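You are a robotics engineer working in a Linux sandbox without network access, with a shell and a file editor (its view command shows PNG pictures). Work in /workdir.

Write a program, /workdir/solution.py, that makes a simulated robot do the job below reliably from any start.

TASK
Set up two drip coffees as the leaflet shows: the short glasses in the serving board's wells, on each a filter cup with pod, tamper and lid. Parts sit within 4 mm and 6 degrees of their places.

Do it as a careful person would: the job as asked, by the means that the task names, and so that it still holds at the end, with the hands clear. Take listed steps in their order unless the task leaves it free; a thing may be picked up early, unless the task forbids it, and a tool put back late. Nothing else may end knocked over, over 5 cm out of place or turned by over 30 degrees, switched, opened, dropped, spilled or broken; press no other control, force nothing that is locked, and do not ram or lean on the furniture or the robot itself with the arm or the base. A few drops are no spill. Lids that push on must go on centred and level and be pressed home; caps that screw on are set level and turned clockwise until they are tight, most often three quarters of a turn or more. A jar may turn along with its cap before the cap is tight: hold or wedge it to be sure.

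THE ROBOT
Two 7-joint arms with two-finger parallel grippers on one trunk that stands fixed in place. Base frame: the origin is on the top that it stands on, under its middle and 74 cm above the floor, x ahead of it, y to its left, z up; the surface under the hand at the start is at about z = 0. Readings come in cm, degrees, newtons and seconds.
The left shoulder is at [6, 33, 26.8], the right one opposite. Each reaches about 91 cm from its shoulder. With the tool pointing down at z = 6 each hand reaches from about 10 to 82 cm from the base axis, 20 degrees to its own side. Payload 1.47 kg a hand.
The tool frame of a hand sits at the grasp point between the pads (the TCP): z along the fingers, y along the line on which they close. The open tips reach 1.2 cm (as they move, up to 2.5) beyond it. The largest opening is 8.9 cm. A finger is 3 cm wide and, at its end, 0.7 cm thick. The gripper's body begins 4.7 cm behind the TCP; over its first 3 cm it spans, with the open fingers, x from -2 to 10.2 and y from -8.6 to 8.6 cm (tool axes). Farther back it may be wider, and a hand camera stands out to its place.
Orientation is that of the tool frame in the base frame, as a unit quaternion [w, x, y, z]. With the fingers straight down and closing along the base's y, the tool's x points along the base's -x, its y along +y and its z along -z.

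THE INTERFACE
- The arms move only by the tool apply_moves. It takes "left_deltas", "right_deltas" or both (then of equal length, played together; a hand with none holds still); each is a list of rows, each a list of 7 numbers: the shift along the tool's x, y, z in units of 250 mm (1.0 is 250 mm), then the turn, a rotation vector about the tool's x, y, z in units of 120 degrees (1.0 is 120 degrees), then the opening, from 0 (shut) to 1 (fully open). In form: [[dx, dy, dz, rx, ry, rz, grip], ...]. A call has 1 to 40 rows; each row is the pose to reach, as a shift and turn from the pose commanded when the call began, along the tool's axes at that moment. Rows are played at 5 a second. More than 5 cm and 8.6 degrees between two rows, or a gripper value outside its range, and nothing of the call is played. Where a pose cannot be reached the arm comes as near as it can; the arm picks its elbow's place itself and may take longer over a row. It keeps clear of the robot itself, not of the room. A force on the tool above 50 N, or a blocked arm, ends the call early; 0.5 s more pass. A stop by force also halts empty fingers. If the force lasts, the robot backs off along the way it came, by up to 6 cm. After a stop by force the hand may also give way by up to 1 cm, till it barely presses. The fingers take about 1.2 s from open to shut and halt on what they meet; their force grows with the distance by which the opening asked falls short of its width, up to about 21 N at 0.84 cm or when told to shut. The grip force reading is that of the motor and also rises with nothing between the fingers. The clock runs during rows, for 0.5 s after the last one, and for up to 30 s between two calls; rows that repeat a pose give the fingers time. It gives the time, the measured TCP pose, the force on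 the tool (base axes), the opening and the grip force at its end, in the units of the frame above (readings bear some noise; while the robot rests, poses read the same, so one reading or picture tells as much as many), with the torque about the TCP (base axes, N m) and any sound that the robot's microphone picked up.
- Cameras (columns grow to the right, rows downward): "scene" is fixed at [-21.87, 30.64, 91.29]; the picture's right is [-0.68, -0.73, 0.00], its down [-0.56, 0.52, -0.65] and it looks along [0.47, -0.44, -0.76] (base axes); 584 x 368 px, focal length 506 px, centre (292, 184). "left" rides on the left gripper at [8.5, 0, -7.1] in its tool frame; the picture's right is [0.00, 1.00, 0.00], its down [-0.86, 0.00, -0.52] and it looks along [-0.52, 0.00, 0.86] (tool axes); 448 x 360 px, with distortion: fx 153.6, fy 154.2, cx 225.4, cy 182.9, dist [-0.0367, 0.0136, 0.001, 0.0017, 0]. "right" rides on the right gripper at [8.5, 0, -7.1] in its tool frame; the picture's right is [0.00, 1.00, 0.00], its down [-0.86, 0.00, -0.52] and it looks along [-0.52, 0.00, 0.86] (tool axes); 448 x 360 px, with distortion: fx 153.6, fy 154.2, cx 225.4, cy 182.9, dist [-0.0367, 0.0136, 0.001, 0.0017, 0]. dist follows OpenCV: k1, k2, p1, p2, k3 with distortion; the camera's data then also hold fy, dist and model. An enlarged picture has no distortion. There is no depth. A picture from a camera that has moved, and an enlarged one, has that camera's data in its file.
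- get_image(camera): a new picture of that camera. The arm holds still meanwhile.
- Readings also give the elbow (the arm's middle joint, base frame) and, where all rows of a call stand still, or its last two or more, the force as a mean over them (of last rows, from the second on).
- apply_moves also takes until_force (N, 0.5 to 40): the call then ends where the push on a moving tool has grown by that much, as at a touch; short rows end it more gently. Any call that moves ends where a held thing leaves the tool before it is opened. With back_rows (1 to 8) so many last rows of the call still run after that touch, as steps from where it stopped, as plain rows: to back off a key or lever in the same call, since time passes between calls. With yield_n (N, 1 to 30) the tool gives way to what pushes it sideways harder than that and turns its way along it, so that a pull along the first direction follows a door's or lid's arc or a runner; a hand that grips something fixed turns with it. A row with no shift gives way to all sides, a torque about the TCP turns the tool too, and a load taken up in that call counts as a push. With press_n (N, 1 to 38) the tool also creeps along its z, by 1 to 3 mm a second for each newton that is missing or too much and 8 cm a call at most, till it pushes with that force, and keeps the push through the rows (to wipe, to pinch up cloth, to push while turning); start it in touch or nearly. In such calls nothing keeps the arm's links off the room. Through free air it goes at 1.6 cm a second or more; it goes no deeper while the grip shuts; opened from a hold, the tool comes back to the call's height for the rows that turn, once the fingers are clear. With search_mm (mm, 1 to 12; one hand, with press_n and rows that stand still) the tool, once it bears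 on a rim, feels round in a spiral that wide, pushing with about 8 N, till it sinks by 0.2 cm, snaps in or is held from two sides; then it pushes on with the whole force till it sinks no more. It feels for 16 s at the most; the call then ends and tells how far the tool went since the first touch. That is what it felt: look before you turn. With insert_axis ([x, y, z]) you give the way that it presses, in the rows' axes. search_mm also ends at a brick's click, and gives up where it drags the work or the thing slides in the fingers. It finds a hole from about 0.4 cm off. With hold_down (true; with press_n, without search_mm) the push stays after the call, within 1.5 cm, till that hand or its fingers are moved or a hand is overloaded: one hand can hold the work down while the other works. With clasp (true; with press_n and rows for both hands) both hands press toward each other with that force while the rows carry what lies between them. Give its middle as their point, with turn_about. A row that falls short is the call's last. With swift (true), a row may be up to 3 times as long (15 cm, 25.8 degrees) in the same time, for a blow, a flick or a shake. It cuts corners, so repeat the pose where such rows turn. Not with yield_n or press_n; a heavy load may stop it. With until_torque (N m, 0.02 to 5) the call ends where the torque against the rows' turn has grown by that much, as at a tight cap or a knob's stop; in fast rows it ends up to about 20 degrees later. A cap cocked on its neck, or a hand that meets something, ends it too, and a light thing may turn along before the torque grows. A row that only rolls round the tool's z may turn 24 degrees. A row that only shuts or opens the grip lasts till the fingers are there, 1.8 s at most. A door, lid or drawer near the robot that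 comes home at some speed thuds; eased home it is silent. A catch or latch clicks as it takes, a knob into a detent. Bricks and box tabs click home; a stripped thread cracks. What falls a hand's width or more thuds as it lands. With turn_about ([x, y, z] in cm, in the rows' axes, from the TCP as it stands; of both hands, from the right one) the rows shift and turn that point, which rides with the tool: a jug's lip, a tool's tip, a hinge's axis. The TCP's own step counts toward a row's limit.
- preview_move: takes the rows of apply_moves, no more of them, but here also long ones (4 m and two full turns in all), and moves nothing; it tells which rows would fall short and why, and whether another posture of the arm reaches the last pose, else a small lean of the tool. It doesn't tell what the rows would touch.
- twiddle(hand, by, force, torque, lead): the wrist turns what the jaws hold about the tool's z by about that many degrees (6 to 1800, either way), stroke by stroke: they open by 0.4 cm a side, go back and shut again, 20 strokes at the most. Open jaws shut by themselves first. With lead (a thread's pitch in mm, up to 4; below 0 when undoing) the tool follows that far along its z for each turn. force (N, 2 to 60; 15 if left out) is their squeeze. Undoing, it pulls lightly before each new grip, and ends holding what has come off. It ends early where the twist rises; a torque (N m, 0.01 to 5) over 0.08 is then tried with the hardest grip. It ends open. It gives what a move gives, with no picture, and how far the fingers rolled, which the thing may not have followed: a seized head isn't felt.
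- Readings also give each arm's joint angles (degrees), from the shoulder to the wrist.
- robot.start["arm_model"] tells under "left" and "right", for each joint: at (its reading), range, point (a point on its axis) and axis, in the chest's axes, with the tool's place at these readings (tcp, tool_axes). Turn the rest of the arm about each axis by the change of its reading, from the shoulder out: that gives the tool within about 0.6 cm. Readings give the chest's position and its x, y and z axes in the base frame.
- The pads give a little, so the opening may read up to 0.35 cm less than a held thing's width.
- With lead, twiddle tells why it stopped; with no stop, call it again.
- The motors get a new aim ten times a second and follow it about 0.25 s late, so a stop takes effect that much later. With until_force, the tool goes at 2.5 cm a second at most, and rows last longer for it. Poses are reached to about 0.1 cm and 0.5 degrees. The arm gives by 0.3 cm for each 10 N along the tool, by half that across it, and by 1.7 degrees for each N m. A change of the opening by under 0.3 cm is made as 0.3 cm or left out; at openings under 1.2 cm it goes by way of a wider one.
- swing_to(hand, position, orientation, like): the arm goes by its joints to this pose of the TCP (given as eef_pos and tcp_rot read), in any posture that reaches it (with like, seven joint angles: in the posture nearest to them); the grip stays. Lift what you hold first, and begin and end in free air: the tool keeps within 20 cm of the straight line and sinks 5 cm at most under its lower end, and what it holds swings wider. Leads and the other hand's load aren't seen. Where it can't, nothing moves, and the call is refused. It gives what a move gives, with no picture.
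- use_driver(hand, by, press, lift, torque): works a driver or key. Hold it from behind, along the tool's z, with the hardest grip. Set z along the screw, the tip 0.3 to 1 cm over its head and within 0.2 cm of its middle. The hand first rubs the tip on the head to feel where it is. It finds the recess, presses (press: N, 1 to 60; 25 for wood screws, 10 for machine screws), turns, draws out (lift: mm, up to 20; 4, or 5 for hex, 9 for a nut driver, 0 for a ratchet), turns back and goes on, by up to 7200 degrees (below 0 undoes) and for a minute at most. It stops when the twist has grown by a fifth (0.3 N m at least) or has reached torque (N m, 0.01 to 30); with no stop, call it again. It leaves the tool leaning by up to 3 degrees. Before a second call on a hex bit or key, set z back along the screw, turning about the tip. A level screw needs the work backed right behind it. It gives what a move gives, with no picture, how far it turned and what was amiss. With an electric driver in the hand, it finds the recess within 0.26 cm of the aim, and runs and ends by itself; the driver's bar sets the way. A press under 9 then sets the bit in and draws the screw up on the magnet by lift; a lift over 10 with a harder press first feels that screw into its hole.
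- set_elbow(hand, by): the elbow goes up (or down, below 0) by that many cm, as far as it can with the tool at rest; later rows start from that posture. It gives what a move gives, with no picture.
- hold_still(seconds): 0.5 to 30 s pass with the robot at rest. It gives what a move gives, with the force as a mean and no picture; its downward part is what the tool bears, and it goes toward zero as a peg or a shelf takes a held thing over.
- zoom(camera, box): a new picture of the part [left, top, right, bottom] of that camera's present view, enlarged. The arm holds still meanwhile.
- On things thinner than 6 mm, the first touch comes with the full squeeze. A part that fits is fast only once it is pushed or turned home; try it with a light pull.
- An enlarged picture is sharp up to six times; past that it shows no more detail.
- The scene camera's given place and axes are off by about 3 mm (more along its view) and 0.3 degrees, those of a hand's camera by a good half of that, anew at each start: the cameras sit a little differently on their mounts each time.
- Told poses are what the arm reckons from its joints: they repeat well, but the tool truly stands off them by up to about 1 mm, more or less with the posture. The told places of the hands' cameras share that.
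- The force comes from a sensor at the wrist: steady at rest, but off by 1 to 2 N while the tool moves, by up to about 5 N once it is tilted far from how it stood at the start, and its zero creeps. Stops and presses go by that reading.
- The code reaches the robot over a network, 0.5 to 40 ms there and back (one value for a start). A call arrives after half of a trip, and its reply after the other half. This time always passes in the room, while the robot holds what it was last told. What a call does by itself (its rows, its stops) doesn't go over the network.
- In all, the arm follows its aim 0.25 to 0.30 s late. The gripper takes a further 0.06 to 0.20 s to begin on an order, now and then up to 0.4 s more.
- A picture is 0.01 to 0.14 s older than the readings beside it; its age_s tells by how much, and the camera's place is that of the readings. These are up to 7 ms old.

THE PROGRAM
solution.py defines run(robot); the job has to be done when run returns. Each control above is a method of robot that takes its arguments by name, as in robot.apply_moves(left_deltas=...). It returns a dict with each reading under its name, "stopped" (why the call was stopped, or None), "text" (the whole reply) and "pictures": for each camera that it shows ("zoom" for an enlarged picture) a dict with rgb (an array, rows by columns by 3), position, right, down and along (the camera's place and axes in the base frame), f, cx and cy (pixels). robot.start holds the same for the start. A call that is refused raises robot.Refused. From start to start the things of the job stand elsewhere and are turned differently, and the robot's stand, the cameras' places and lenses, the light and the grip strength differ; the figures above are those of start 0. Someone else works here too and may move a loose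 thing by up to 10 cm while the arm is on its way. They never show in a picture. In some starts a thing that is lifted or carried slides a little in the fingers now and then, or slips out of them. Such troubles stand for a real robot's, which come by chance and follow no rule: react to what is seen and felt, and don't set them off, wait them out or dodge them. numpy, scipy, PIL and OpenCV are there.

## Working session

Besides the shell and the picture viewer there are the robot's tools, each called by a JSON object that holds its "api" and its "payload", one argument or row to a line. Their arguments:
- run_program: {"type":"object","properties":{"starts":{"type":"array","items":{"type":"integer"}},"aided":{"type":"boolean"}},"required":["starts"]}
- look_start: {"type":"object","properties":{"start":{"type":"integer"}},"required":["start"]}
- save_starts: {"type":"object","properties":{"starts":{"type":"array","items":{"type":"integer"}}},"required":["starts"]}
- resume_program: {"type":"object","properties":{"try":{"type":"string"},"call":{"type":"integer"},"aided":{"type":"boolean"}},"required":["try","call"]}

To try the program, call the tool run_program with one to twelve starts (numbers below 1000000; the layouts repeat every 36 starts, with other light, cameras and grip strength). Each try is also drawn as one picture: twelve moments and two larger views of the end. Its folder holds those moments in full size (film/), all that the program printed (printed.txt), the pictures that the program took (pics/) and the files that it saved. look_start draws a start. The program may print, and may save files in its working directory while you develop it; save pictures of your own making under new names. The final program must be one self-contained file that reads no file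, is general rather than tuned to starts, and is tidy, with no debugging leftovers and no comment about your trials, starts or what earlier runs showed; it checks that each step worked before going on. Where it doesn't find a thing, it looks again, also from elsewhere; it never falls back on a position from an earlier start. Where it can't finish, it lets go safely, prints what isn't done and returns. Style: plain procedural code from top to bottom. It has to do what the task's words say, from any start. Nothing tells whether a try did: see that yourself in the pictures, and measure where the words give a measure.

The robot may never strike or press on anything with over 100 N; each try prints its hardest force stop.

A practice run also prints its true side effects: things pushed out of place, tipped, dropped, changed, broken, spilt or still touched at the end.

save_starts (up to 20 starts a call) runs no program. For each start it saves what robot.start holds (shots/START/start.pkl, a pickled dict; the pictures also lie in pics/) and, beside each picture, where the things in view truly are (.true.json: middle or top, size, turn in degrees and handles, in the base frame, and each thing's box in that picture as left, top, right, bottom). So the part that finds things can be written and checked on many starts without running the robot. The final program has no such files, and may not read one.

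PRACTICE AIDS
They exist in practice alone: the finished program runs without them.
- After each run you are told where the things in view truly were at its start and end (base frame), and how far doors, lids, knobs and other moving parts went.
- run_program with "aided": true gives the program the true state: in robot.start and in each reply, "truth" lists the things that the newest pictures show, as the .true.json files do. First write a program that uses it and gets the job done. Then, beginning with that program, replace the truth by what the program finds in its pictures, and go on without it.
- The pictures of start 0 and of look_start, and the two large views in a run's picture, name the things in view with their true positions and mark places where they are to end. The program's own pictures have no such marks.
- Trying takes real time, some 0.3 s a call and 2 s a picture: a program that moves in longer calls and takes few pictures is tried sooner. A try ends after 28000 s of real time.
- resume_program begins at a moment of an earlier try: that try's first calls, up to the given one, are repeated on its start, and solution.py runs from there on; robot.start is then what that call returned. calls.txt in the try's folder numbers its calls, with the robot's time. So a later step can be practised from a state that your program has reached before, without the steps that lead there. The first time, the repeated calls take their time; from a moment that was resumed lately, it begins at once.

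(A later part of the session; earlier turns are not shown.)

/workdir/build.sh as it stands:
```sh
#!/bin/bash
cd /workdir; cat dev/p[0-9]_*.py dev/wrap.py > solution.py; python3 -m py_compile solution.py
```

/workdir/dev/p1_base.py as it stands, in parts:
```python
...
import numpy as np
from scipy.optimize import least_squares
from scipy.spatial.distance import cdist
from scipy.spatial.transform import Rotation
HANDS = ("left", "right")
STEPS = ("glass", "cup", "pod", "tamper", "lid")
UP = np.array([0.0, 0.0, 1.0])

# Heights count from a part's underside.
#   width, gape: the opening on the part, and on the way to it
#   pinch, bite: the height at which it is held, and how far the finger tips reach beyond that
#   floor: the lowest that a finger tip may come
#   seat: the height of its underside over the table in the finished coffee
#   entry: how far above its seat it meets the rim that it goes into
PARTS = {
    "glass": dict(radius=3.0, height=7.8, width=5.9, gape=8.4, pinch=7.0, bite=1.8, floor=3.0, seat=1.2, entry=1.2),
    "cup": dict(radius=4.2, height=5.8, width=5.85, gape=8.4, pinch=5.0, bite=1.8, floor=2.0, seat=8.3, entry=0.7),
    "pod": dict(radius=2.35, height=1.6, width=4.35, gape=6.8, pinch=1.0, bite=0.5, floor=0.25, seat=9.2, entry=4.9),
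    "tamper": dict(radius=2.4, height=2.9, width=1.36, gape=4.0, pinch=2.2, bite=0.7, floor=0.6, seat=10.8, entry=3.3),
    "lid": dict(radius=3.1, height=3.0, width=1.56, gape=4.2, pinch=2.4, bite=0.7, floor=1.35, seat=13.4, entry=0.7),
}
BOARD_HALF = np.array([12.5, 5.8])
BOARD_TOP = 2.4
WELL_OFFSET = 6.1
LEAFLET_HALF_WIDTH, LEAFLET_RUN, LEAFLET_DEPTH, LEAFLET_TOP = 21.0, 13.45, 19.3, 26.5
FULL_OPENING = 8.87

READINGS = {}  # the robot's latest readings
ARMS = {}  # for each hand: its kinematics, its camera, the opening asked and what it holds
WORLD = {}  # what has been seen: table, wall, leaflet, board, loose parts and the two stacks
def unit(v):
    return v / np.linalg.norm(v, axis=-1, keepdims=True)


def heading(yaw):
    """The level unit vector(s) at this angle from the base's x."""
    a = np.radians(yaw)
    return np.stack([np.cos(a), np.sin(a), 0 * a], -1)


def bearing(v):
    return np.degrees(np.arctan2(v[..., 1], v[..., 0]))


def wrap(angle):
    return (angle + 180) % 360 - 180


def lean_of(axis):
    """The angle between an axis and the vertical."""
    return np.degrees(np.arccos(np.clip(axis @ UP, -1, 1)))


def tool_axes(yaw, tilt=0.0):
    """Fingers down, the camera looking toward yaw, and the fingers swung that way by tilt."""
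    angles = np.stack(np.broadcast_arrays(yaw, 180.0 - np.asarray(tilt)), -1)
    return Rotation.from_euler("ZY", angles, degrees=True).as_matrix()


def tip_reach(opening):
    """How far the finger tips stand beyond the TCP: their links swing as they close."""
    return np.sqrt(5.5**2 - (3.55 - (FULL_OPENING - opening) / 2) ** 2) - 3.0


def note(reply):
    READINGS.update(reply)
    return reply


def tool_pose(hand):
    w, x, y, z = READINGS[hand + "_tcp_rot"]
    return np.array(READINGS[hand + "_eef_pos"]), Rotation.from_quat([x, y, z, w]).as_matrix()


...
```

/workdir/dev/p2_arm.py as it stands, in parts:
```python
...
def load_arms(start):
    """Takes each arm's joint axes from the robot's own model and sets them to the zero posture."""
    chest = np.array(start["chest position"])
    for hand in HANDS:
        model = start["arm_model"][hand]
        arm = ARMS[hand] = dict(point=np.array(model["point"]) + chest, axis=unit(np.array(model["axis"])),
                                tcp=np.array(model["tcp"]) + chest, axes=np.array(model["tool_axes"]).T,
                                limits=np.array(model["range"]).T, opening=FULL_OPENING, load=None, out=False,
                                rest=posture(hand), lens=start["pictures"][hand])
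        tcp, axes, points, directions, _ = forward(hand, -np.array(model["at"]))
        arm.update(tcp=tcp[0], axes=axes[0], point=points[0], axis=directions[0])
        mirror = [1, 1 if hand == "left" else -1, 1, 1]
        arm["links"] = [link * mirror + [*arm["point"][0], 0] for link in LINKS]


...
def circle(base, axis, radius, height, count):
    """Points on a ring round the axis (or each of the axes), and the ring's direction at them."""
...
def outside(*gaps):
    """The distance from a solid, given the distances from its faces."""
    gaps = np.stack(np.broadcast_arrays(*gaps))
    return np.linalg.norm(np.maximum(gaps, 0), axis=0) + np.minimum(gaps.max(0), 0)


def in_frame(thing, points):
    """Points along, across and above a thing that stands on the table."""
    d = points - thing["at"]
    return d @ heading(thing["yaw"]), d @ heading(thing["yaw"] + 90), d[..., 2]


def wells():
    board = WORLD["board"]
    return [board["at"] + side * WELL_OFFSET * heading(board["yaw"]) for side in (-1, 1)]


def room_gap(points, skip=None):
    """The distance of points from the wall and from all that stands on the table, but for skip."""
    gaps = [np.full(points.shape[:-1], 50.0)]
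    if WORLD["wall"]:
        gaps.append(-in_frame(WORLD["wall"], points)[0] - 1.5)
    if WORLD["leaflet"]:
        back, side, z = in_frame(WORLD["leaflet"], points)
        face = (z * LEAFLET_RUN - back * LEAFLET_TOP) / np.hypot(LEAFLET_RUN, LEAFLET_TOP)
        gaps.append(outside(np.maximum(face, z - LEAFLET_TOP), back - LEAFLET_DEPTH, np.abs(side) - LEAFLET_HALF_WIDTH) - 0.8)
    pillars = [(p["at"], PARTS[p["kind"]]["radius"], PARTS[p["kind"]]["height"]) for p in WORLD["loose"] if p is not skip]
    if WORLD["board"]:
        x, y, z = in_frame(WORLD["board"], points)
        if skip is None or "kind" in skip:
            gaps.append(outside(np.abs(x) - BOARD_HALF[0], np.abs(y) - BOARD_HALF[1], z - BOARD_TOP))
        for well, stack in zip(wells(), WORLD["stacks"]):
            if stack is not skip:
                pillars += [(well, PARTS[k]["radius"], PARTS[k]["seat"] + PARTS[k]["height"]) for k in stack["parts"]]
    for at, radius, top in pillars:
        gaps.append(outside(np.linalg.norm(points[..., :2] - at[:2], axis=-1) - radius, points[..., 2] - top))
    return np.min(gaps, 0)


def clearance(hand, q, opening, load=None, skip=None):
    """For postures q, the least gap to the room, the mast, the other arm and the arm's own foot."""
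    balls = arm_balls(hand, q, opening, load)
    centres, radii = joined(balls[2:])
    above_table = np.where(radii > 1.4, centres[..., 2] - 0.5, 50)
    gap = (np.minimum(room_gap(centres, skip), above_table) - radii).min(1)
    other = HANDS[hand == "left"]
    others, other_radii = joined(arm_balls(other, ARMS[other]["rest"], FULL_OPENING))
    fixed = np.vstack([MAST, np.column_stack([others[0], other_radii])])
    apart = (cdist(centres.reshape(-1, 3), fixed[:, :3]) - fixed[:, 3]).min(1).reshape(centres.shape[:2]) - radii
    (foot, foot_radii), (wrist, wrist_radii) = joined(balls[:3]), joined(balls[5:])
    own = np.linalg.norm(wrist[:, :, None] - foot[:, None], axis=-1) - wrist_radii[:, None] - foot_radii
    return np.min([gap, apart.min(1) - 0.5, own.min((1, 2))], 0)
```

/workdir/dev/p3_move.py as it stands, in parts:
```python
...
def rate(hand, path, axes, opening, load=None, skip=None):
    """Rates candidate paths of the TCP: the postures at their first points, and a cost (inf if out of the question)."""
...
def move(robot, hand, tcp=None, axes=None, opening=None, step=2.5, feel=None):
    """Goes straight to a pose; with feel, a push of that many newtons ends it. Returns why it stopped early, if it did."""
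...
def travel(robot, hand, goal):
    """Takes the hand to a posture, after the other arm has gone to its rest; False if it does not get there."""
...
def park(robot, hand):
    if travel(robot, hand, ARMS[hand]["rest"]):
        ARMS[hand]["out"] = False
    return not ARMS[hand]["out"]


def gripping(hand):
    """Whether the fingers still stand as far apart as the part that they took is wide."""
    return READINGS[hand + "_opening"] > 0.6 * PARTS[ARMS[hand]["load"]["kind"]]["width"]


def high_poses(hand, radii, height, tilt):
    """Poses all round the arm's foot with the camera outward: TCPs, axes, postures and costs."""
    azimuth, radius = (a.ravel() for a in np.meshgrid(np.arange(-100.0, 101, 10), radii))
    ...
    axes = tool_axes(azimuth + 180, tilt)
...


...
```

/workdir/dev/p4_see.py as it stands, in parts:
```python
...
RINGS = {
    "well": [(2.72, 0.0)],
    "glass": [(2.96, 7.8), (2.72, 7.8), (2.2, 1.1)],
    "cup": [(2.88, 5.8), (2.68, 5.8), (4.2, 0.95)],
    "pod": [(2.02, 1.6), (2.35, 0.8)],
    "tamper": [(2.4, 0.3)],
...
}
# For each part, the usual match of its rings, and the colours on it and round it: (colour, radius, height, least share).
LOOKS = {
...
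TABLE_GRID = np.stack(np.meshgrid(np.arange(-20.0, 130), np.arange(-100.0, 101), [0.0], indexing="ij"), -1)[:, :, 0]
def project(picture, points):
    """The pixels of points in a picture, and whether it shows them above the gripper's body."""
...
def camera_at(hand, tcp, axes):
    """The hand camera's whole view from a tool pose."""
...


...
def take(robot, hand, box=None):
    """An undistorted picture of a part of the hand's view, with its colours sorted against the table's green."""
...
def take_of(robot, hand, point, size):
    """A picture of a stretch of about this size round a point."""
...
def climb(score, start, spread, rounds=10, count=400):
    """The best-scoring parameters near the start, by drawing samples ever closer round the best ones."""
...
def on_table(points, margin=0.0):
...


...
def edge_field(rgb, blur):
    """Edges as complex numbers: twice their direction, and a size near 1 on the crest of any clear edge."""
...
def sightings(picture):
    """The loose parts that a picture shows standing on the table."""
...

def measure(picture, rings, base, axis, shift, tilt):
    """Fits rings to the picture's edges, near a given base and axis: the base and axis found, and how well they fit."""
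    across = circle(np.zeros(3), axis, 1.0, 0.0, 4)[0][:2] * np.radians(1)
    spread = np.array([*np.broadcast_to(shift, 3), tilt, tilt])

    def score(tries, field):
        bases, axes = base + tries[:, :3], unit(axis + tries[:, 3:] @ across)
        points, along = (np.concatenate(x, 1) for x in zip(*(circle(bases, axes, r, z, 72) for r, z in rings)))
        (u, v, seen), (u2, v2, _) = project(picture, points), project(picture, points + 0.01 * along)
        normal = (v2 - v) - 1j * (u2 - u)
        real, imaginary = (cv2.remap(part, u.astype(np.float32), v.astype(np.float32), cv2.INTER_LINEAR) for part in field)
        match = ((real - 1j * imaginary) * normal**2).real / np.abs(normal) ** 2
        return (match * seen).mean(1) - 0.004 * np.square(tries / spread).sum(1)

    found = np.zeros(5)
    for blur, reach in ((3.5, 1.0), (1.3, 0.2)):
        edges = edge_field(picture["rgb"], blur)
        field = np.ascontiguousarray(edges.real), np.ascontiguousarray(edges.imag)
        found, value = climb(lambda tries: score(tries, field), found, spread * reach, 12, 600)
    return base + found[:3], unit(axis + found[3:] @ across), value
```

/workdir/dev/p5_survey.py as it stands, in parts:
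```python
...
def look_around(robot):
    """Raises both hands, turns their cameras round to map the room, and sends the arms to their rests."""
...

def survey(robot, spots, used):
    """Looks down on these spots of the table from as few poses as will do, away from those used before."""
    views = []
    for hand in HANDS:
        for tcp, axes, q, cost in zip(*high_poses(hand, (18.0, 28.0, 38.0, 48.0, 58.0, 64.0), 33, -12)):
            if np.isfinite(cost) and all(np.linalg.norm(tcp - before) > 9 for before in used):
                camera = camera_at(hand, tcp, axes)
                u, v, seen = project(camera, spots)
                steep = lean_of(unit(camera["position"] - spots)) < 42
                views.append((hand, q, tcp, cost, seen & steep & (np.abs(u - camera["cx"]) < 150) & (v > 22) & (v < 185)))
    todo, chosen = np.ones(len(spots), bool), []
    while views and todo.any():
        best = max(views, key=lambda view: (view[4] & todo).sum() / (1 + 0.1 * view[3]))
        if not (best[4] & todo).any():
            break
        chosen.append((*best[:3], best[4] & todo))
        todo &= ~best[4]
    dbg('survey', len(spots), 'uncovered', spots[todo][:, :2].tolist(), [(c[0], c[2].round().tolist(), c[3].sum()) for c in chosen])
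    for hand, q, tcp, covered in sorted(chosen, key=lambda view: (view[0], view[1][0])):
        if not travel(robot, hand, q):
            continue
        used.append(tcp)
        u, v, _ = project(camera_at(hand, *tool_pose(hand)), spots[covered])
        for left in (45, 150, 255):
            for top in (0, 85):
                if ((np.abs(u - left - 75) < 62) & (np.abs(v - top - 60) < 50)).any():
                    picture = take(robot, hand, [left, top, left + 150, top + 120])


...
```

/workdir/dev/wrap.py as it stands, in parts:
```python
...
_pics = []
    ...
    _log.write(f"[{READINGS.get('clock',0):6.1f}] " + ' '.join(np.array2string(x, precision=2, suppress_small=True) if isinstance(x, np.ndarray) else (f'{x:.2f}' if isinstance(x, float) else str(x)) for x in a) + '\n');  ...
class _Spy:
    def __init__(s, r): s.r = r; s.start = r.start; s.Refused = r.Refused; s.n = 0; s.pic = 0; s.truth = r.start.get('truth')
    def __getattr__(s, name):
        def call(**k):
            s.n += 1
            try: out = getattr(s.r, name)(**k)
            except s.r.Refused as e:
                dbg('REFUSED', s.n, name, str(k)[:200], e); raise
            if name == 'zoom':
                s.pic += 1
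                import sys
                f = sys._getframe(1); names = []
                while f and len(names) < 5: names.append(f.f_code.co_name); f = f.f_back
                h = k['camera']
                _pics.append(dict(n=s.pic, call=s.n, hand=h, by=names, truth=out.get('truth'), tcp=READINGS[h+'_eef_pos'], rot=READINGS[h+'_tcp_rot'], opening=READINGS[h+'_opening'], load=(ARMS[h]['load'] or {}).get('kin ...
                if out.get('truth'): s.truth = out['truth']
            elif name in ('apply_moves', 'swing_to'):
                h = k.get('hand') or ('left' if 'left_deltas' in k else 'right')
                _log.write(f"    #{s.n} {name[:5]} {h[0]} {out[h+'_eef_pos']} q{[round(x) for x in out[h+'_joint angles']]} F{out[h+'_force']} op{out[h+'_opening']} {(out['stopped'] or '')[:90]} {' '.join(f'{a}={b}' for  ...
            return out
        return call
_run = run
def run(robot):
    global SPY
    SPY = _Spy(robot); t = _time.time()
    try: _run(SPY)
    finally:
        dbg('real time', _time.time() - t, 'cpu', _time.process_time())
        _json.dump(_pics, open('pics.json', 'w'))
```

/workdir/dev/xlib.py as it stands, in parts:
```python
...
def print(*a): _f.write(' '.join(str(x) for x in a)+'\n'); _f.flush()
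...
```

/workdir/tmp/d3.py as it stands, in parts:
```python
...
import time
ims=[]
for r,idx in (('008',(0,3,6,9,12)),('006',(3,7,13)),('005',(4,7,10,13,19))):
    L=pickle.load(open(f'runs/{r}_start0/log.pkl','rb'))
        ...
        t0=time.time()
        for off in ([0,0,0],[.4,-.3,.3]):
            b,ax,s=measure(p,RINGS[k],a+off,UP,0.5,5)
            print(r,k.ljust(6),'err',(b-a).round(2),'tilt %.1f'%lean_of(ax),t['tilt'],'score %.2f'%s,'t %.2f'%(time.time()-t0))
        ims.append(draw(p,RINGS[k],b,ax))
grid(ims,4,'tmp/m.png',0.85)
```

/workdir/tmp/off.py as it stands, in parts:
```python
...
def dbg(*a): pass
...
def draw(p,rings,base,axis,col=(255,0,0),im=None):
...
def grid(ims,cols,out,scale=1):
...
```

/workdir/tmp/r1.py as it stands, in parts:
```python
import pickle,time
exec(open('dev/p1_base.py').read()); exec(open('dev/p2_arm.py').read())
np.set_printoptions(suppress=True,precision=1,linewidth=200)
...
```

View /workdir/tmp/m.png

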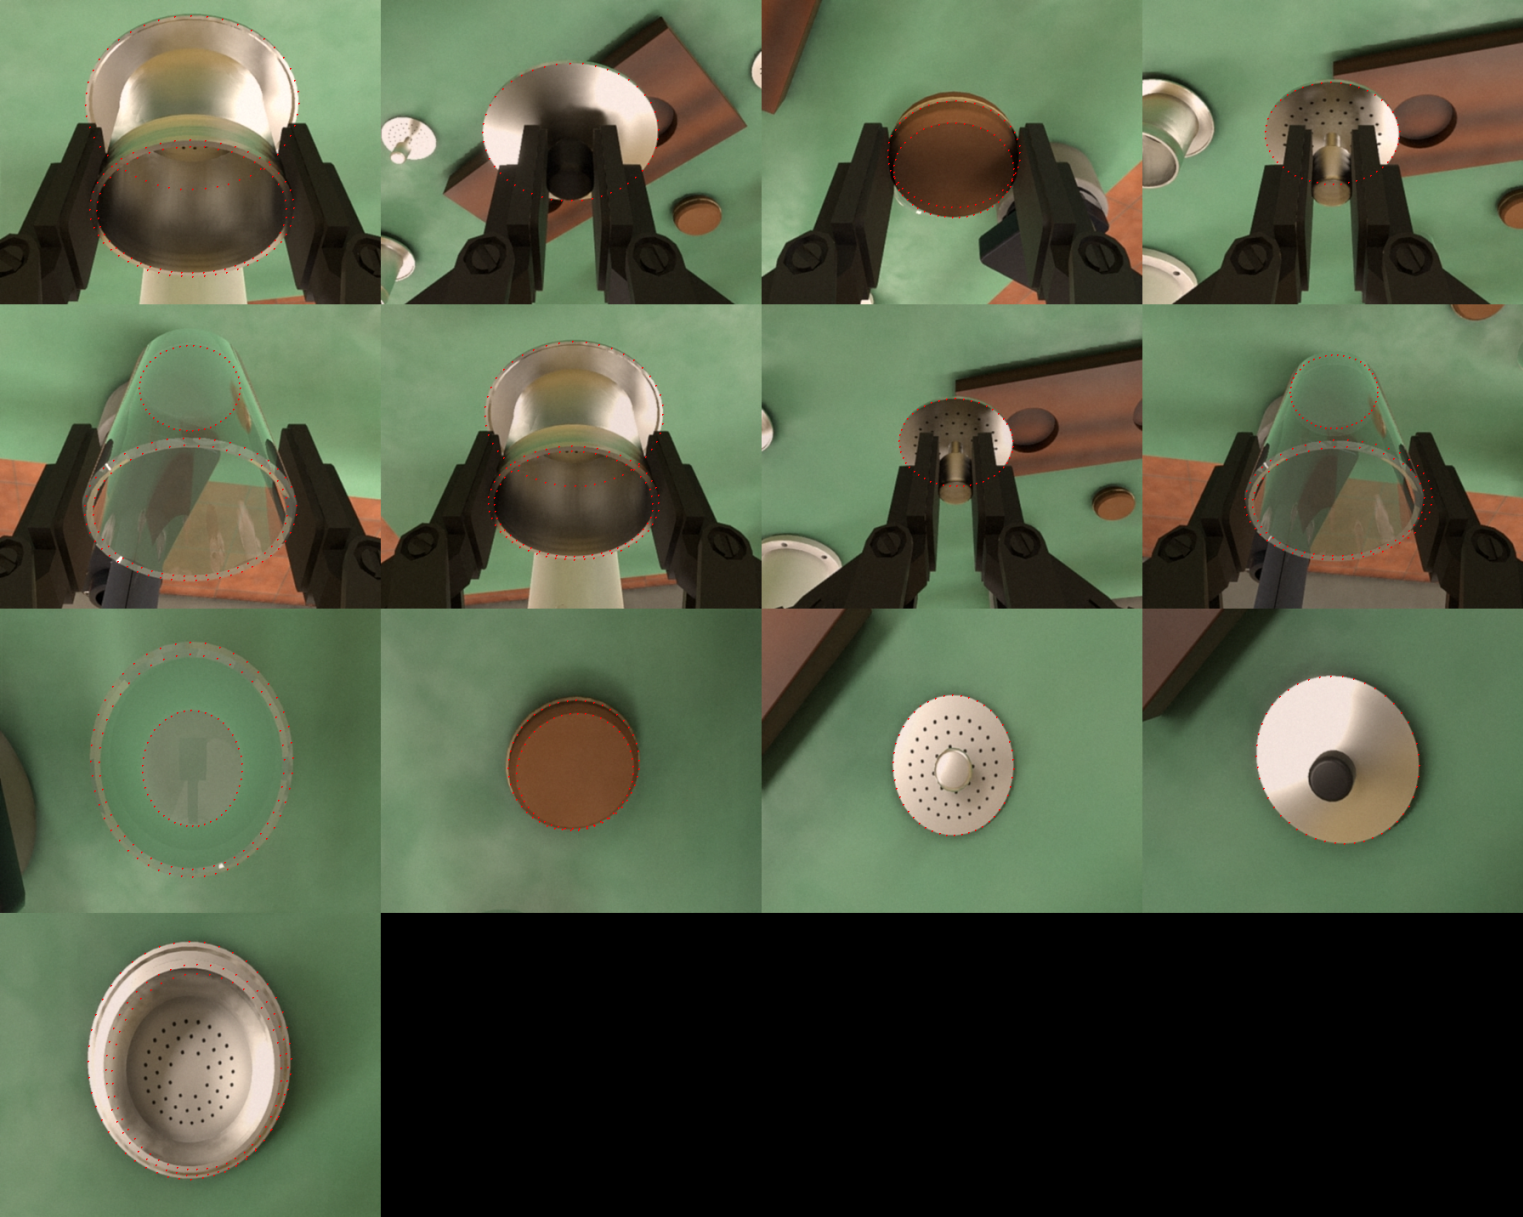

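```bash
cd /workdir && cat > tmp/d4.py <<'EOF'
exec(open('/workdir/tmp/off.py').read())
L=pickle.load(open(f'runs/008_start0/log.pkl','rb')); L6=pickle.load(open(f'runs/006_start0/log.pkl','rb')); L5=pickle.load(open(f'runs/005_start0/log.pkl','rb'))
def crop(im,x,y,w=224,h=179): return cv2.resize(im[y:y+h,x:x+w],(448,358),interpolation=cv2.INTER_CUBIC)
ims=[L[8][2]['rgb'],L[5][2]['rgb'],L[11][2]['rgb'],L6[4][2]['rgb'],crop(L[6][2]['rgb'],112,90),crop(L5[8][2]['rgb'],112,90),L5[20][2]['rgb'],L5[17][2]['rgb']]
grid(ims,4,'tmp/m.png',0.9)
EOF
python3 tmp/d4.py
```

```text
(no output)
```

View /workdir/tmp/m.png

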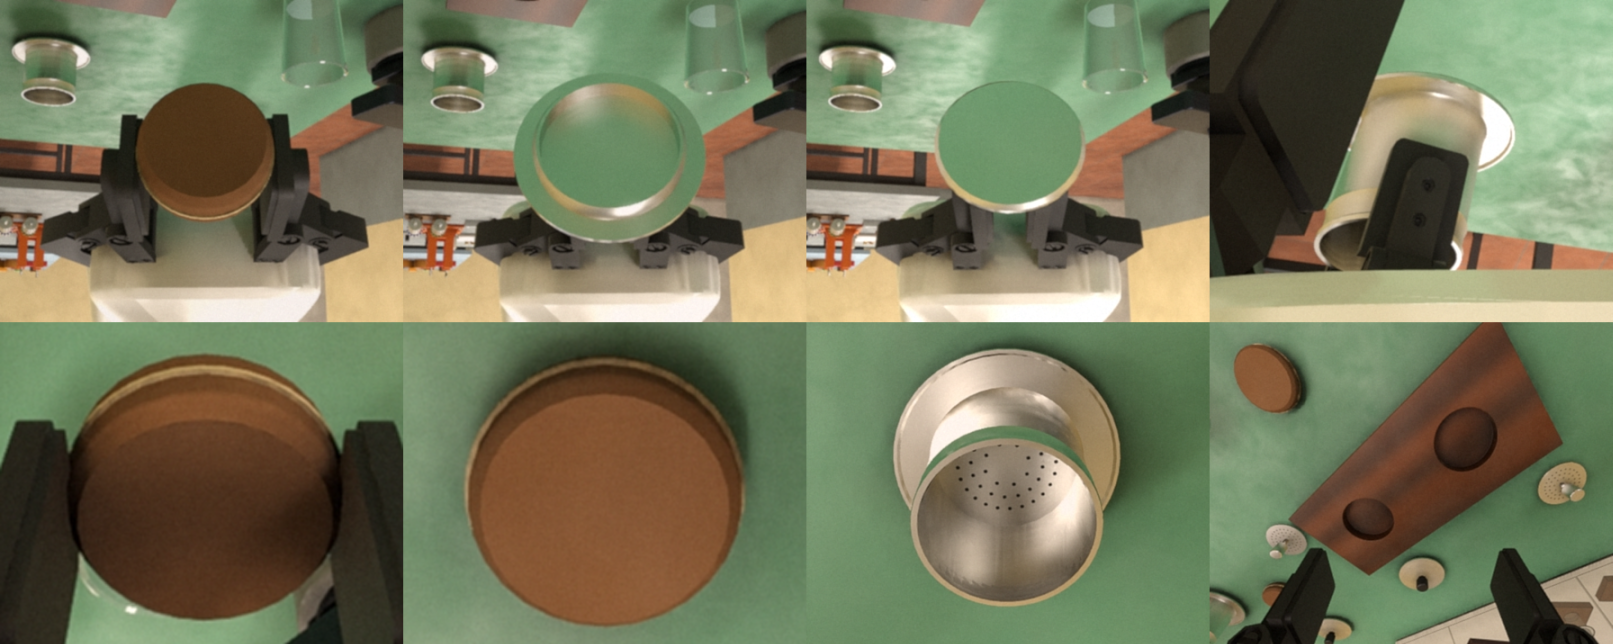

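```bash
cd /workdir && python3 - <<'EOF'
s=open('/workdir/dev/p4_see.py').read()
s=s[:s.index('def measure(')]
s+='''def measure(picture, kind, base, axis, shift, tilt):
    """Fits a thing's rings to the picture's edges, given its likely base and axis and their leeway: base, axis and match."""
    rings = np.array(RINGS[kind] + FINE_RINGS[kind])
    across = circle(np.zeros(3), axis, np.radians(1), 0.0, 4)[0][:2]
    spread = np.array([*np.broadcast_to(shift, 3), tilt, tilt])
    field = edge_field(picture["rgb"], 1.2)
    offsets = np.arange(-90, 90.1, 0.5)

    def outline(x):
        return np.concatenate([circle(base + x[:3], unit(axis + x[3:] @ across), r, z, 60) for r, z in rings], 1)

    def pixels(points):
        u, v, _ = project(picture, points)
        return u + 1j * v

    points = outline(np.zeros(5))[0] - base
    rays = picture["position"] - base - points
    shown = project(picture, points + base)[2]
    for radius, z in rings if kind != "glass" else []:
        rise = z - points @ axis
        crossing = points + rays * (rise / (rays @ axis))[:, None] - axis * z
        shown &= (rise < 0.01) | (np.linalg.norm(crossing, axis=1) > radius)
    if shown.sum() < 30:
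        return base, axis, 0.0

    def scorer(x, blur):
        points, along = outline(x)[:, shown]
        at = pixels(points)
        normal = np.exp(1j * np.angle(1j * (pixels(points + 0.01 * along) - at)))
        slopes = np.array([((pixels(outline(x + 0.01 * e)[0, shown]) - at) / normal).real for e in np.eye(5)]) / 0.01
        spots = (at[:, None] + normal[:, None] * offsets).astype(np.complex64)
        edges = cv2.remap(field.view("2f4").reshape(*field.shape, 2), spots.view("2f4").reshape(*spots.shape, 2), None, cv2.INTER_LINEAR)
        match = (edges.view(np.complex64)[..., 0] / normal[:, None] ** 2).real
        match = cv2.GaussianBlur(np.maximum(match, 0), (0, 1), 2 * blur).ravel()
        rows = np.arange(len(at)) * len(offsets)

        def score(tries):
            steps = np.clip(2 * ((tries - x) @ slopes - offsets[0]) + 0.5, 0, len(offsets) - 1).astype(int)
            return match[rows + steps].mean(1) - 0.006 * np.square(tries / spread).sum(1)

        return score

    tries = np.random.default_rng(0).normal(size=(12000, 5)) * spread * 1.2
    rough, fits = scorer(np.zeros(5), 2.0)(tries), []
    for _ in range(6):
        x = tries[rough.argmax()]
        rough[np.linalg.norm((tries - x) / spread, axis=1) < 0.8] = -1
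        for blur, reach in ((1.5, 0.3), (0.4, 0.1)):
            x, value = climb(scorer(x, blur), x, spread * reach, 8, 240)
        fits.append((value, x))
    value, x = max(fits, key=lambda fit: fit[0])
    return base + x[:3], unit(axis + x[3:] @ across), value
'''
s=s.replace('''# For each part, the usual''','''FINE_RINGS = {
    "well": [],
    "glass": [(2.45, 0.0)],
    "cup": [],
    "pod": [(2.2, 1.25), (2.2, 0.35)],
    "tamper": [(2.4, 0.0), (0.66, 2.9)],
    "lid": [(3.1, 0.7), (0.7, 3.0)],
}
# For each part, the usual''')
open('/workdir/dev/p4_see.py','w').write(s)
s=open('/workdir/tmp/d3.py').read().replace("measure(p,RINGS[k],","measure(p,k,").replace("draw(p,RINGS[k],","draw(p,RINGS[k]+FINE_RINGS[k],").replace("(4,7,10,13,19)","(4,5,7,8,10,11,13,14,19,20)").replace("[0,0,0],[.4,-.3,.3]","[.4,-.3,.3],")
s=s.replace("[.4,-.3,.3],)","[-.4,0,0],[.4,-.3,.3])")
open('/workdir/tmp/d3.py','w').write(s)
EOF
python3 tmp/d3.py
```

```text
008 cup    err [-0.27  0.08 -0.25] tilt 0.2 0 score 0.64 t 0.13
008 cup    err [-0.27  0.08 -0.25] tilt 0.3 0 score 0.63 t 0.24
008 lid    err [-0.09  0.31 -0.37] tilt 1.2 0 score 0.55 t 0.09
008 lid    err [-0.08  0.29 -0.36] tilt 1.3 0 score 0.53 t 0.17
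008 pod    err [-0.32  0.54 -0.52] tilt 4.0 0 score 0.58 t 0.09
008 pod    err [-0.28  0.53 -0.49] tilt 3.6 0 score 0.55 t 0.18
008 tamper err [-0.32  0.12 -0.27] tilt 2.3 0 score 0.47 t 0.08
008 tamper err [-0.3   0.13 -0.26] tilt 2.0 0 score 0.45 t 0.17
008 glass  err [-0.39  0.09 -0.27] tilt 0.6 0 score 0.46 t 0.11
008 glass  err [-0.4   0.1  -0.27] tilt 0.7 0 score 0.44 t 0.22
006 cup    err [-0.24  0.1  -0.27] tilt 0.2 0 score 0.59 t 0.09
006 cup    err [-0.25  0.11 -0.27] tilt 0.2 0 score 0.58 t 0.17
006 tamper err [-0.27  0.09 -0.37] tilt 2.3 0 score 0.47 t 0.08
006 tamper err [-0.25  0.09 -0.33] tilt 2.2 0 score 0.46 t 0.16
006 glass  err [-0.44  0.05 -0.29] tilt 0.9 0 score 0.48 t 0.11
006 glass  err [-0.41  0.04 -0.28] tilt 0.6 0 score 0.45 t 0.22
005 glass  err [-0.16 -0.24 -0.25] tilt 0.1 0 score 0.53 t 0.11
005 glass  err [-0.17 -0.25 -0.26] tilt 0.2 0 score 0.52 t 0.22
005 glass  err [-0.19 -0.22 -0.26] tilt 0.4 0 score 0.46 t 0.11
005 glass  err [-0.17 -0.23 -0.26] tilt 0.3 0 score 0.45 t 0.22
005 pod    err [-0.21  0.07  0.64] tilt 1.1 0 score 0.71 t 0.09
005 pod    err [-0.2   0.06  0.62] tilt 1.3 0 score 0.70 t 0.18
005 pod    err [-0.08  0.12  0.57] tilt 1.3 0 score 0.72 t 0.09
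005 pod    err [-0.09  0.15  0.62] tilt 1.0 0 score 0.72 t 0.18
005 tamper err [ 0.17 -0.16 -0.14] tilt 2.0 0 score 0.67 t 0.14
005 tamper err [ 0.17 -0.16 -0.09] tilt 2.2 0 score 0.67 t 0.22
005 tamper err [ 0.14 -0.17 -0.2 ] tilt 0.9 0 score 0.66 t 0.08
005 tamper err [ 0.15 -0.17 -0.21] tilt 0.9 0 score 0.66 t 0.16
005 lid    err [0.11 0.05 0.34] tilt 1.8 0 score 0.64 t 0.08
005 lid    err [ 0.16 -0.2  -0.25] tilt 1.7 0 score 0.78 t 0.16
005 lid    err [ 0.12 -0.19 -0.27] tilt 1.1 0 score 0.77 t 0.08
005 lid    err [ 0.13 -0.19 -0.28] tilt 1.1 0 score 0.77 t 0.16
005 cup    err [ 0.09 -0.21 -0.16] tilt 2.7 0 score 0.63 t 0.10
005 cup    err [ 0.09 -0.21 -0.16] tilt 2.8 0 score 0.62 t 0.18
005 cup    err [ 0.01 -0.18 -0.15] tilt 0.1 0 score 0.84 t 0.08
005 cup    err [ 0.04 -0.2  -0.18] tilt 0.1 0 score 0.84 t 0.17
```

```bash
cd /workdir && python3 - <<'EOF'
s=open('dev/p1_base.py').read()
a=s.index('# Heights count'); b=s.index('BOARD_HALF')
s=s[:a]+'''# Heights count from a part's underside.
#   width, gape: the opening on the part, and on the way to it
#   pinch, bite: the height at which it is held, and how far the finger tips reach beyond that
#   floor: the lowest that a finger tip may come
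#   seat: the height of its underside over the table in the finished coffee
#   entry: how far above its seat it meets the rim that it goes into
#   into: what that rim belongs to
#   tilt: the most that the fingers may lean while they set it in
PARTS = {
    "glass": dict(radius=3.0, height=7.8, width=5.9, gape=8.4, pinch=7.0, bite=1.8, floor=3.0,
                  seat=1.2, entry=1.2, into="well", tilt=50),
    "cup": dict(radius=4.2, height=5.8, width=5.85, gape=8.4, pinch=5.0, bite=1.8, floor=2.0,
                seat=8.3, entry=0.7, into="glass", tilt=50),
    "pod": dict(radius=2.35, height=1.6, width=4.35, gape=6.8, pinch=1.5, bite=0.9, floor=0.25,
                seat=9.2, entry=4.9, into="cup", tilt=15),
    "tamper": dict(radius=2.4, height=2.9, width=1.36, gape=4.0, pinch=2.2, bite=0.7, floor=0.6,
                   seat=10.8, entry=3.3, into="cup", tilt=15),
    "lid": dict(radius=3.1, height=3.0, width=1.56, gape=4.2, pinch=2.4, bite=0.7, floor=1.35,
                seat=13.4, entry=0.7, into="cup", tilt=50),
}
'''+s[b:]
s=s.replace("from scipy.optimize import least_squares\n","")
s=s.replace('''def lean_of(axis):''','''def apart(a, b):
    """The distance between places as seen from above."""
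    return np.linalg.norm((a - b)[..., :2], axis=-1)


def lean_of(axis):''')
open('dev/p1_base.py','w').write(s)

s=open('dev/p2_arm.py').read()
s=s.replace('''def room_gap(points, skip=None):
    """The distance of points from the wall and from all that stands on the table, but for skip."""
    gaps = [np.full(points.shape[:-1], 50.0)]
''','''def tallest():
    return max([PARTS[p["kind"]]["height"] for p in WORLD["loose"]], default=0.0)


def room_gap(points, skip=None):
    """The distance of points from the wall and from all that stands on the table, but for the part or stack to skip.

    With none to skip the arm is only passing, and the tallest loose part counts everywhere, since it may be moved.
    """
    gaps = [points[..., 2] - tallest() if skip is None else np.full(points.shape[:-1], 50.0)]
''')
s=s.replace("outside(np.linalg.norm(points[..., :2] - at[:2], axis=-1) - radius,","outside(apart(points, at) - radius,")
s=s.replace("    apart = (cdist","    others = (cdist").replace("[gap, apart.min(1) - 0.5","[gap, others.min(1) - 0.5").replace("others, other_radii = joined","other_centres, other_radii = joined").replace("[others[0], other_radii]","[other_centres[0], other_radii]")
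open('dev/p2_arm.py','w').write(s)

s=open('dev/p5_survey.py').read()
s=s[:s.index('def survey(')]
s+='''def forget(part):
    WORLD["loose"] = [p for p in WORLD["loose"] if p is not part]


def record(found):
    """Enters sightings in the list of loose parts; of two kinds seen in one place the better match stays."""
    for part in found:
        clash = [p for p in WORLD["loose"]
                 if apart(p["at"], part["at"]) < PARTS[p["kind"]]["radius"] + PARTS[part["kind"]]["radius"] - 1]
        if on_table([part["at"]], -2)[0] and all(p["score"] < part["score"] for p in clash if p["kind"] != part["kind"]):
            for p in clash:
                forget(p)
            WORLD["loose"].append(part)


def loose(kind):
    """The loose parts of a kind, the surest first."""
    return sorted((p for p in WORLD["loose"] if p["kind"] == kind), key=lambda p: -p["score"])


def lacking(kind):
    """The stacks that are still without their part of this kind."""
    return [stack for stack in WORLD["stacks"] if kind not in stack["parts"]]


def table_spots():
    """Spots all over the table, as far as the arms reach and the leaflet leaves room."""
    spots = TABLE_GRID[24:115:4, 40:161:4].reshape(-1, 3)
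    reach = np.min([apart(spots, ARMS[hand]["point"][0]) for hand in HANDS], 0)
    back, side, _ = in_frame(WORLD["leaflet"], spots)
    return spots[on_table(spots, 2) & (reach < 92) & ((back < -1) | (np.abs(side) > LEAFLET_HALF_WIDTH + 1))]


def views_of(spots, used):
    """As few high poses as will show these spots, away from those used before: (hand, posture, TCP, spots shown)."""
    views = []
    for hand in HANDS:
        for tcp, axes, q, cost in zip(*high_poses(hand, (18.0, 28.0, 38.0, 48.0, 58.0, 64.0), 33, -12)):
            if np.isfinite(cost) and all(apart(tcp, before) > 9 for before in used):
                camera = camera_at(hand, tcp, axes)
                u, v, seen = project(camera, spots)
                steep = lean_of(unit(camera["position"] - spots)) < 42
                views.append((hand, q, tcp, cost, seen & steep & (np.abs(u - camera["cx"]) < 150) & (v > 22) & (v < 185)))
    todo, chosen = np.ones(len(spots), bool), []
    while views:
        *view, _, shown = max(views, key=lambda view: (view[4] & todo).sum() / (1 + 0.1 * view[3]))
        if not (shown & todo).any():
            break
        chosen.append((*view, spots[shown & todo]))
        todo &= ~shown
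    return chosen


def survey(robot, spots, used, kinds):
    """Looks down on these spots of the table until every part of these kinds that is still needed has been seen."""
    for hand, q, tcp, shown in views_of(spots, used):
        if all(len(loose(kind)) >= len(lacking(kind)) for kind in kinds):
            break
        used.append(tcp)
        if not travel(robot, hand, q):
            continue
        u, v, _ = project(camera_at(hand, *tool_pose(hand)), shown)
        for left in (45, 150, 255):
            for top in (0, 85):
                if ((np.abs(u - left - 75) < 62) & (np.abs(v - top - 60) < 50)).any():
                    record(sightings(take(robot, hand, [left, top, left + 150, top + 120])))
    dbg('survey', [(p['kind'], p['at'][:2].round(1).tolist(), round(p['score'], 2), terr(p['kind'], p['at'])) for p in WORLD['loose']])


def search(robot, kinds, near=None):
    """Looks for parts that are missing: first round a likely place, then all over the table, then from other poses."""
    spots, used = table_spots(), []
    areas = [spots, spots] if near is None else [spots[apart(spots, near) < 15]] * 2 + [spots]
    for area in areas:
        if any(len(loose(kind)) < len(lacking(kind)) for kind in kinds):
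            survey(robot, area, used, kinds)
'''
open('dev/p5_survey.py','w').write(s)
EOF
cat > dev/p6_handle.py <<'EOF'


# ---------------------------------------------------------------- taking a part and setting it down

YAWS = np.arange(0.0, 360, 15)
TILTS = (0, -12, 12, -24, 24, -35, -46)
ASIDE = 8.3  # how far a held part stands off its goal for the camera to see that goal
RELAY_COST = 25.0


def planned_grip(kind, tilt):
    """An upright part's base and axis in the tool frame, when it is taken with the fingers leaning by tilt."""
    part, axis = PARTS[kind], UP @ tool_axes(0.0, tilt)
    height = max(part["pinch"], part["floor"] - part["bite"] * axis[2] + 1.5 * abs(axis[0]))
    return dict(kind=kind, base=UP * (tip_reach(part["width"]) - part["bite"]) - height * axis, axis=axis)


def tilt_of(grip):
    return np.degrees(np.arctan2(-grip["axis"][0], -grip["axis"][2]))


def approach(hand, grip, base, skip, aside=0.0, yaws=YAWS):
    """The best way down to where the gripped part stands upright on this base: its cost, first posture and lift.

    A way down to a stack begins aside of it, and is made with the part in the hand.
    """
    part, axes = PARTS[grip["kind"]], tool_axes(yaws, tilt_of(grip))
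    if apart(base, ARMS[hand]["point"][0]) > 95:
        return np.inf, None, 0.0
    lift = max(tallest() + 1.5 - base[2], part["entry"] + 3.5 if aside else 6.0)
    low = base - axes @ grip["base"]
    path = [low + UP * lift + heading(yaws) * aside, low + UP * lift, low + UP * (part["entry"] if aside and part["into"] == "cup" else 0)]
    q, cost = rate(hand, path[not aside:], axes, part["gape"], grip if aside else None, skip)
    for shunned in ARMS[hand]["shunned"]:
        cost += 6 * (np.abs(q - shunned).max(1) < 25)
    return cost.min() + abs(tilt_of(grip)) / 12, q[cost.argmin()], lift


def seat_of(stack, kind):
    return wells()[stack is WORLD["stacks"][1]] + UP * PARTS[kind]["seat"]


def way_in(hand, grip):
    """The best stack for a gripped part, with the way to it: cost, first posture, lift and stack."""
    kind, ways = grip["kind"], [(np.inf, None, 0.0, None)]
    if abs(tilt_of(grip)) <= PARTS[kind]["tilt"]:
        ways += [(*approach(hand, grip, seat_of(stack, kind), stack, ASIDE), stack) for stack in lacking(kind)]
    return min(ways, key=lambda way: way[0])


def choose(kind):
    """Which part to take next and how: the hand, the part, the grip and the posture over it; None if there is no way."""
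    best, choice = np.inf, None
    for tilt in TILTS:
        if best < 3 + abs(tilt) / 6:
            break
        grip = planned_grip(kind, tilt)
        for hand in HANDS:
            ways = [(*approach(hand, grip, part["at"], part), part) for part in loose(kind)[:len(lacking(kind))]]
            cost, q, _, part = min(ways, key=lambda way: way[0])
            if cost < best:
                cost += min(way_in(hand, grip)[0], RELAY_COST)
            if cost < best:
                best, choice = cost, (hand, part, grip, q)
    dbg('choose', kind, best, choice and (choice[0], choice[1]['at'], tilt_of(choice[2])))
    return choice


def inspect(robot, hand, kind, base, axis=UP, shift=0.4, tilt=4.0):
    """Takes a close picture of a thing and measures it: its base and axis, or None if it is not there."""
    radius, height = np.max(RINGS[kind], 0)
    picture = take_of(robot, hand, base + axis * height / 2, 2 * radius + height / 2 + 3)
    found, direction, match = measure(picture, kind, base, axis, shift, tilt)
    dbg('  inspect', kind, 'pic', SPY.pic, 'moved', found - base, 'lean', float(lean_of(direction)), 'match', float(match), 'err', terr(kind, found, direction)); SPY.mark(kind, base, axis, found, direction, match)
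    return (found, direction) if match > 0.3 else None


def check_grip(robot, hand):
    """Measures how the part sits in the fingers now; False if it is gone."""
    grip, (tcp, axes) = ARMS[hand]["load"], tool_pose(hand)
    seen = gripping(hand) and inspect(robot, hand, grip["kind"], tcp + axes @ grip["base"], axes @ grip["axis"], 0.4, 5.0)
    if seen:
        grip.update(base=(seen[0] - tcp) @ axes, axis=seen[1] @ axes)
        dbg('  grip', grip['base'], grip['axis'])
    return bool(seen)


def open_and_rise(robot, hand, opening, height):
    ARMS[hand]["load"] = None
    move(robot, hand, opening=opening)
    move(robot, hand, tool_pose(hand)[0] * [1, 1, 0] + UP * height)


def grasp(robot, hand, grip, base, axes):
    """From above a part: goes down round it, closes and lifts it; False, with the hand back up, if that fails."""
    part, top = PARTS[grip["kind"]], tool_pose(hand)[0][2]
    if not move(robot, hand, base - axes @ grip["base"], axes, step=0.35, feel=5):
        ARMS[hand]["load"] = dict(grip)
        move(robot, hand)
        if abs(READINGS[hand + "_opening"] - part["width"]) < 0.45:
            move(robot, hand, tool_pose(hand)[0] * [1, 1, 0] + UP * top, step=1.5)
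            return True
    open_and_rise(robot, hand, part["gape"], top)
    return False


def pick(robot, hand, part, grip, q):
    """Goes to a loose part, makes sure that it is still there, and lifts it."""
    kind = part["kind"]
    move(robot, hand, opening=PARTS[kind]["gape"])
    if not travel(robot, hand, q):
        ARMS[hand]["shunned"].append(q)
        return False
    forget(part)
    WORLD["lost"] = part["at"]
    record(sightings(take_of(robot, hand, part["at"] + UP * PARTS[kind]["height"] / 2, 19)))
    part = next((p for p in loose(kind) if apart(p["at"], part["at"]) < 1.5), None)
    tcp, axes = tool_pose(hand)
    if not part or np.isinf(approach(hand, grip, part["at"], part, yaws=bearing(axes[:, 1])[None] - 90)[0]):
        return False
    forget(part)
    seen = inspect(robot, hand, kind, part["at"], tilt=2.0)
    if seen and grasp(robot, hand, grip, seen[0] * [1, 1, 0], axes):
        return True
    ARMS[hand]["shunned"].append(q)
    return False


def held_over(hand, base):
    """The tool pose that sets the held part upright on this base."""
    grip, axes = ARMS[hand]["load"], tool_pose(hand)[1]
    axis = axes @ grip["axis"]
    if lean_of(axis) > 2.5:
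        axes = Rotation.from_rotvec(unit(np.cross(axis, UP)) * lean_of(axis), degrees=True).as_matrix() @ axes
    return base - axes @ grip["base"], axes


def lower(robot, hand, base, above):
    """Brings the held part to just above a place, checks its grip, and lowers it until it bears: how far short it stopped."""
    move(robot, hand, *held_over(hand, base + UP * above), step=1.5)
    if not check_grip(robot, hand):
        return None
    move(robot, hand, *held_over(hand, base + UP * above))
    beyond = 0.0 if ARMS[hand]["load"]["kind"] == "pod" else 0.4
    tcp, axes = held_over(hand, base)
    move(robot, hand, tcp - UP * beyond, axes, step=0.15, feel=3)
    dbg('  lowered, short by', float(tool_pose(hand)[0][2] - tcp[2]))
    return tool_pose(hand)[0][2] - tcp[2] if gripping(hand) else None


def set_in(robot, hand, stack, q, lift):
    """Sets the held part in its stack and checks by eye that it sits right."""
    kind = ARMS[hand]["load"]["kind"]
    part = PARTS[kind]
    if not travel(robot, hand, q):
        ARMS[hand]["shunned"].append(q)
        return False
    view = tool_pose(hand)
    seat = seat_of(stack, kind)
    under = seat * [1, 1, 0] + UP * (BOARD_TOP if kind == "glass" else PARTS[part["into"]]["seat"])
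    seen = inspect(robot, hand, part["into"], under, tilt=1.0)
    if not seen or not check_grip(robot, hand):
        return False
    seat = seat + seen[0] - under
    move(robot, hand, *held_over(hand, seat + UP * lift))
    top = tool_pose(hand)[0][2]
    fall = part["entry"] - 0.35 if kind == "pod" else 0.0
    short = lower(robot, hand, seat + UP * fall, part["entry"] + 0.8 - fall)
    if short is None:
        return False
    open_and_rise(robot, hand, part["width"] + (0.6 if kind == "tamper" else 2.0), top)
    move(robot, hand, *view)
    seen = inspect(robot, hand, kind, seat)
    dbg('PLACED', kind, seen and (seen[0] - seat, float(lean_of(seen[1]))))
    stack["parts"].append(kind)
    return True


def relay(robot, hand):
    """Sets the held part down on a free spot from which one of the hands can take it to a stack."""
    grip = ARMS[hand]["load"]
    kind, spots = grip["kind"], table_spots()
    takers = [(h, planned_grip(kind, tilt)) for h in HANDS for tilt in TILTS[:3]]
    taker, next_grip = min(takers, key=lambda t: way_in(*t)[0])
    free = room_gap(spots + UP, grip) - PARTS[kind]["radius"]
    awkward = sum(np.maximum(np.abs(apart(spots, ARMS[h]["point"][0]) - 46) - 8, 0) for h in (hand, taker))
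    awkward += apart(spots, tool_pose(hand)[0]) / 8 + 3 * np.maximum(7 - free, 0)
    usable = np.flatnonzero((free > 3) & on_table(spots, 9) & (apart(spots, np.zeros(3)) > 18))
    for spot in spots[usable[np.argsort(awkward[usable])[:25]]]:
        cost, q, _ = approach(hand, grip, spot, grip)
        if cost < 12 and approach(taker, next_grip, spot, grip)[0] < 12 and travel(robot, hand, q):
            top = tool_pose(hand)[0][2]
            dbg('RELAY', spot)
            if lower(robot, hand, spot, 1.2) is None:
                return False
            open_and_rise(robot, hand, PARTS[kind]["gape"], top)
            record([dict(kind=kind, at=spot, score=1.5)])
            return True
    return False


def deliver(robot, hand):
    """Takes the held part to a stack, or else to a spot on the way there."""
    for _ in range(4):
        if not check_grip(robot, hand):
            break
        cost, q, lift, stack = way_in(hand, ARMS[hand]["load"])
        if set_in(robot, hand, stack, q, lift) if cost < RELAY_COST else relay(robot, hand):
            return
    WORLD["lost"] = tool_pose(hand)[0]
    dbg('LOST', ARMS[hand]['load'], WORLD['lost'])
    if gripping(hand):
        raise RuntimeError("a part could not be set in")
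    open_and_rise(robot, hand, FULL_OPENING, WORLD["lost"][2] + 2)


def run(robot):
    note(robot.start)
    load_arms(robot.start)
    WORLD.update(table=None, wall=None, leaflet=None, board=None, lost=None, loose=[], stacks=[dict(parts=[]), dict(parts=[])])
    look_around(robot)
    search(robot, STEPS)
    for kind in STEPS:
        for _ in range(8):
            if not lacking(kind):
                break
            search(robot, [kind], WORLD["lost"])
            choice = loose(kind) and choose(kind)
            if not choice:
                break
            if pick(robot, *choice):
                deliver(robot, choice[0])
        if lacking(kind):
            print("Not done from this step on:", kind)
            break
    for hand in HANDS:
        park(robot, hand)
EOF
sed -i 's/out=False,$/out=False, shunned=[],/' dev/p2_arm.py
python3 - <<'EOF'
s=open('/workdir/dev/wrap.py').read()
s=s.replace("class _Spy:\n",'''_KIND={'short glass':'glass','filter cup':'cup','coffee pod':'pod','coffee tamper':'tamper','filter lid':'lid'}
def terr(kind, at, axis=UP):
    c = []
    for t in SPY.truth or []:
        if _KIND.get(t['name']) == kind:
            c.append((at + axis * PARTS[kind]['height'] / 2 - t['centre'], t['tilt']))
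        if kind == 'well' and t['name'] == 'serving board':
            c += [(at - np.array(t['centre']) - UP * 1.2 - s * WELL_OFFSET * heading(t['yaw']), 0) for s in (-1, 1)]
    if not c: return None
    d, tilt = min(c, key=lambda x: np.linalg.norm(x[0]))
    return f"{d.round(2).tolist()}t{tilt}"
class _Spy:
    def mark(s, kind, base, axis, found, direction, match):
        _pics[-1]['fit'] = dict(kind=kind, base=base.tolist(), axis=axis.tolist(), found=found.tolist(), direction=direction.tolist(), match=float(match))
''')
s=s.replace("    try: _run(SPY)\n","    try: _run(SPY)\n    except Exception: dbg('EXC', _tb.format_exc()); print(_tb.format_exc()[-600:])\n")
open('/workdir/dev/wrap.py','w').write(s)
EOF
./build.sh; python3 - <<'EOF'
exec(open('/workdir/tmp/off.py').read())
for t in (0,-24,24): g=planned_grip('pod',t); print(t,g,tilt_of(g))
print(bearing(tool_axes(30,10)[:,1])-90)
EOF
```

```text
0 {'kind': 'pod', 'base': array([1.83697020e-16, 0.00000000e+00, 2.94657835e+00]), 'axis': array([-1.2246468e-16,  0.0000000e+00, -1.0000000e+00])} 7.016709298534876e-15
-24 {'kind': 'pod', 'base': array([-0.68425138,  0.        ,  2.9834321 ]), 'axis': array([ 0.40673664,  0.        , -0.91354546])} -24.0
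24 {'kind': 'pod', 'base': array([0.68425138, 0.        , 2.9834321 ]), 'axis': array([-0.40673664,  0.        , -0.91354546])} 24.000000000000014
30.000000000000014
```

{"api": "run_program", "payload": {
  "starts": [0],
  "aided": true
}}

```text
start 0: the program ran to its end; ended at 349 s after 289 calls; force stops 0; side effects: none; picture: runs/010_start0/film.png
truly, at the start (base frame, cm): serving board middle [32.7, -3.4, 1.2], turned -79.0 degrees; short glass middle [12.6, 1.3, 3.9], turned 133.0 degrees; filter cup middle [31.4, 33.1, 2.9], turned 34.0 degrees; coffee pod middle [19.3, -9.1, 0.8], turned -12.0 degrees; coffee tamper middle [41.5, 10.0, 1.5], turned 23.0 degrees; filter lid middle [45.6, -9.4, 1.5], turned -164.0 degrees; short glass middle [16.7, -18.3, 3.9], turned -152.0 degrees; filter cup middle [36.1, -40.8, 2.9], turned -76.0 degrees; coffee pod middle [38.9, -29.5, 0.8], turned 129.0 degrees; coffee tamper middle [32.1, -21.2, 1.5], turned -157.0 degrees; filter lid middle [49.7, -28.9, 1.5], turned -73.0 degrees; coffee leaflet middle [66.4, -0.4, 13.3], turned -84.0 degrees
truly, at the end (base frame, cm): serving board middle [32.7, -3.4, 1.2], turned -79.0 degrees; short glass middle [31.4, 2.7, 5.1], turned 163.0 degrees; filter cup middle [33.8, -9.5, 11.3], turned -26.0 degrees; coffee pod middle [33.8, -9.6, 10.0], turned -1.0 degrees; coffee tamper middle [31.3, 3.0, 12.3], turned 37.0 degrees; filter lid middle [31.3, 2.8, 15.1], turned -134.0 degrees; short glass middle [33.9, -9.5, 5.1], turned -167.0 degrees; filter cup middle [31.4, 2.9, 11.3], turned -15.0 degrees; coffee pod middle [31.5, 2.8, 10.0], turned 143.0 degrees; coffee tamper middle [33.7, -9.6, 12.3], turned -156.0 degrees; filter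 lid middle [33.8, -9.4, 15.1], turned -28.0 degrees
```

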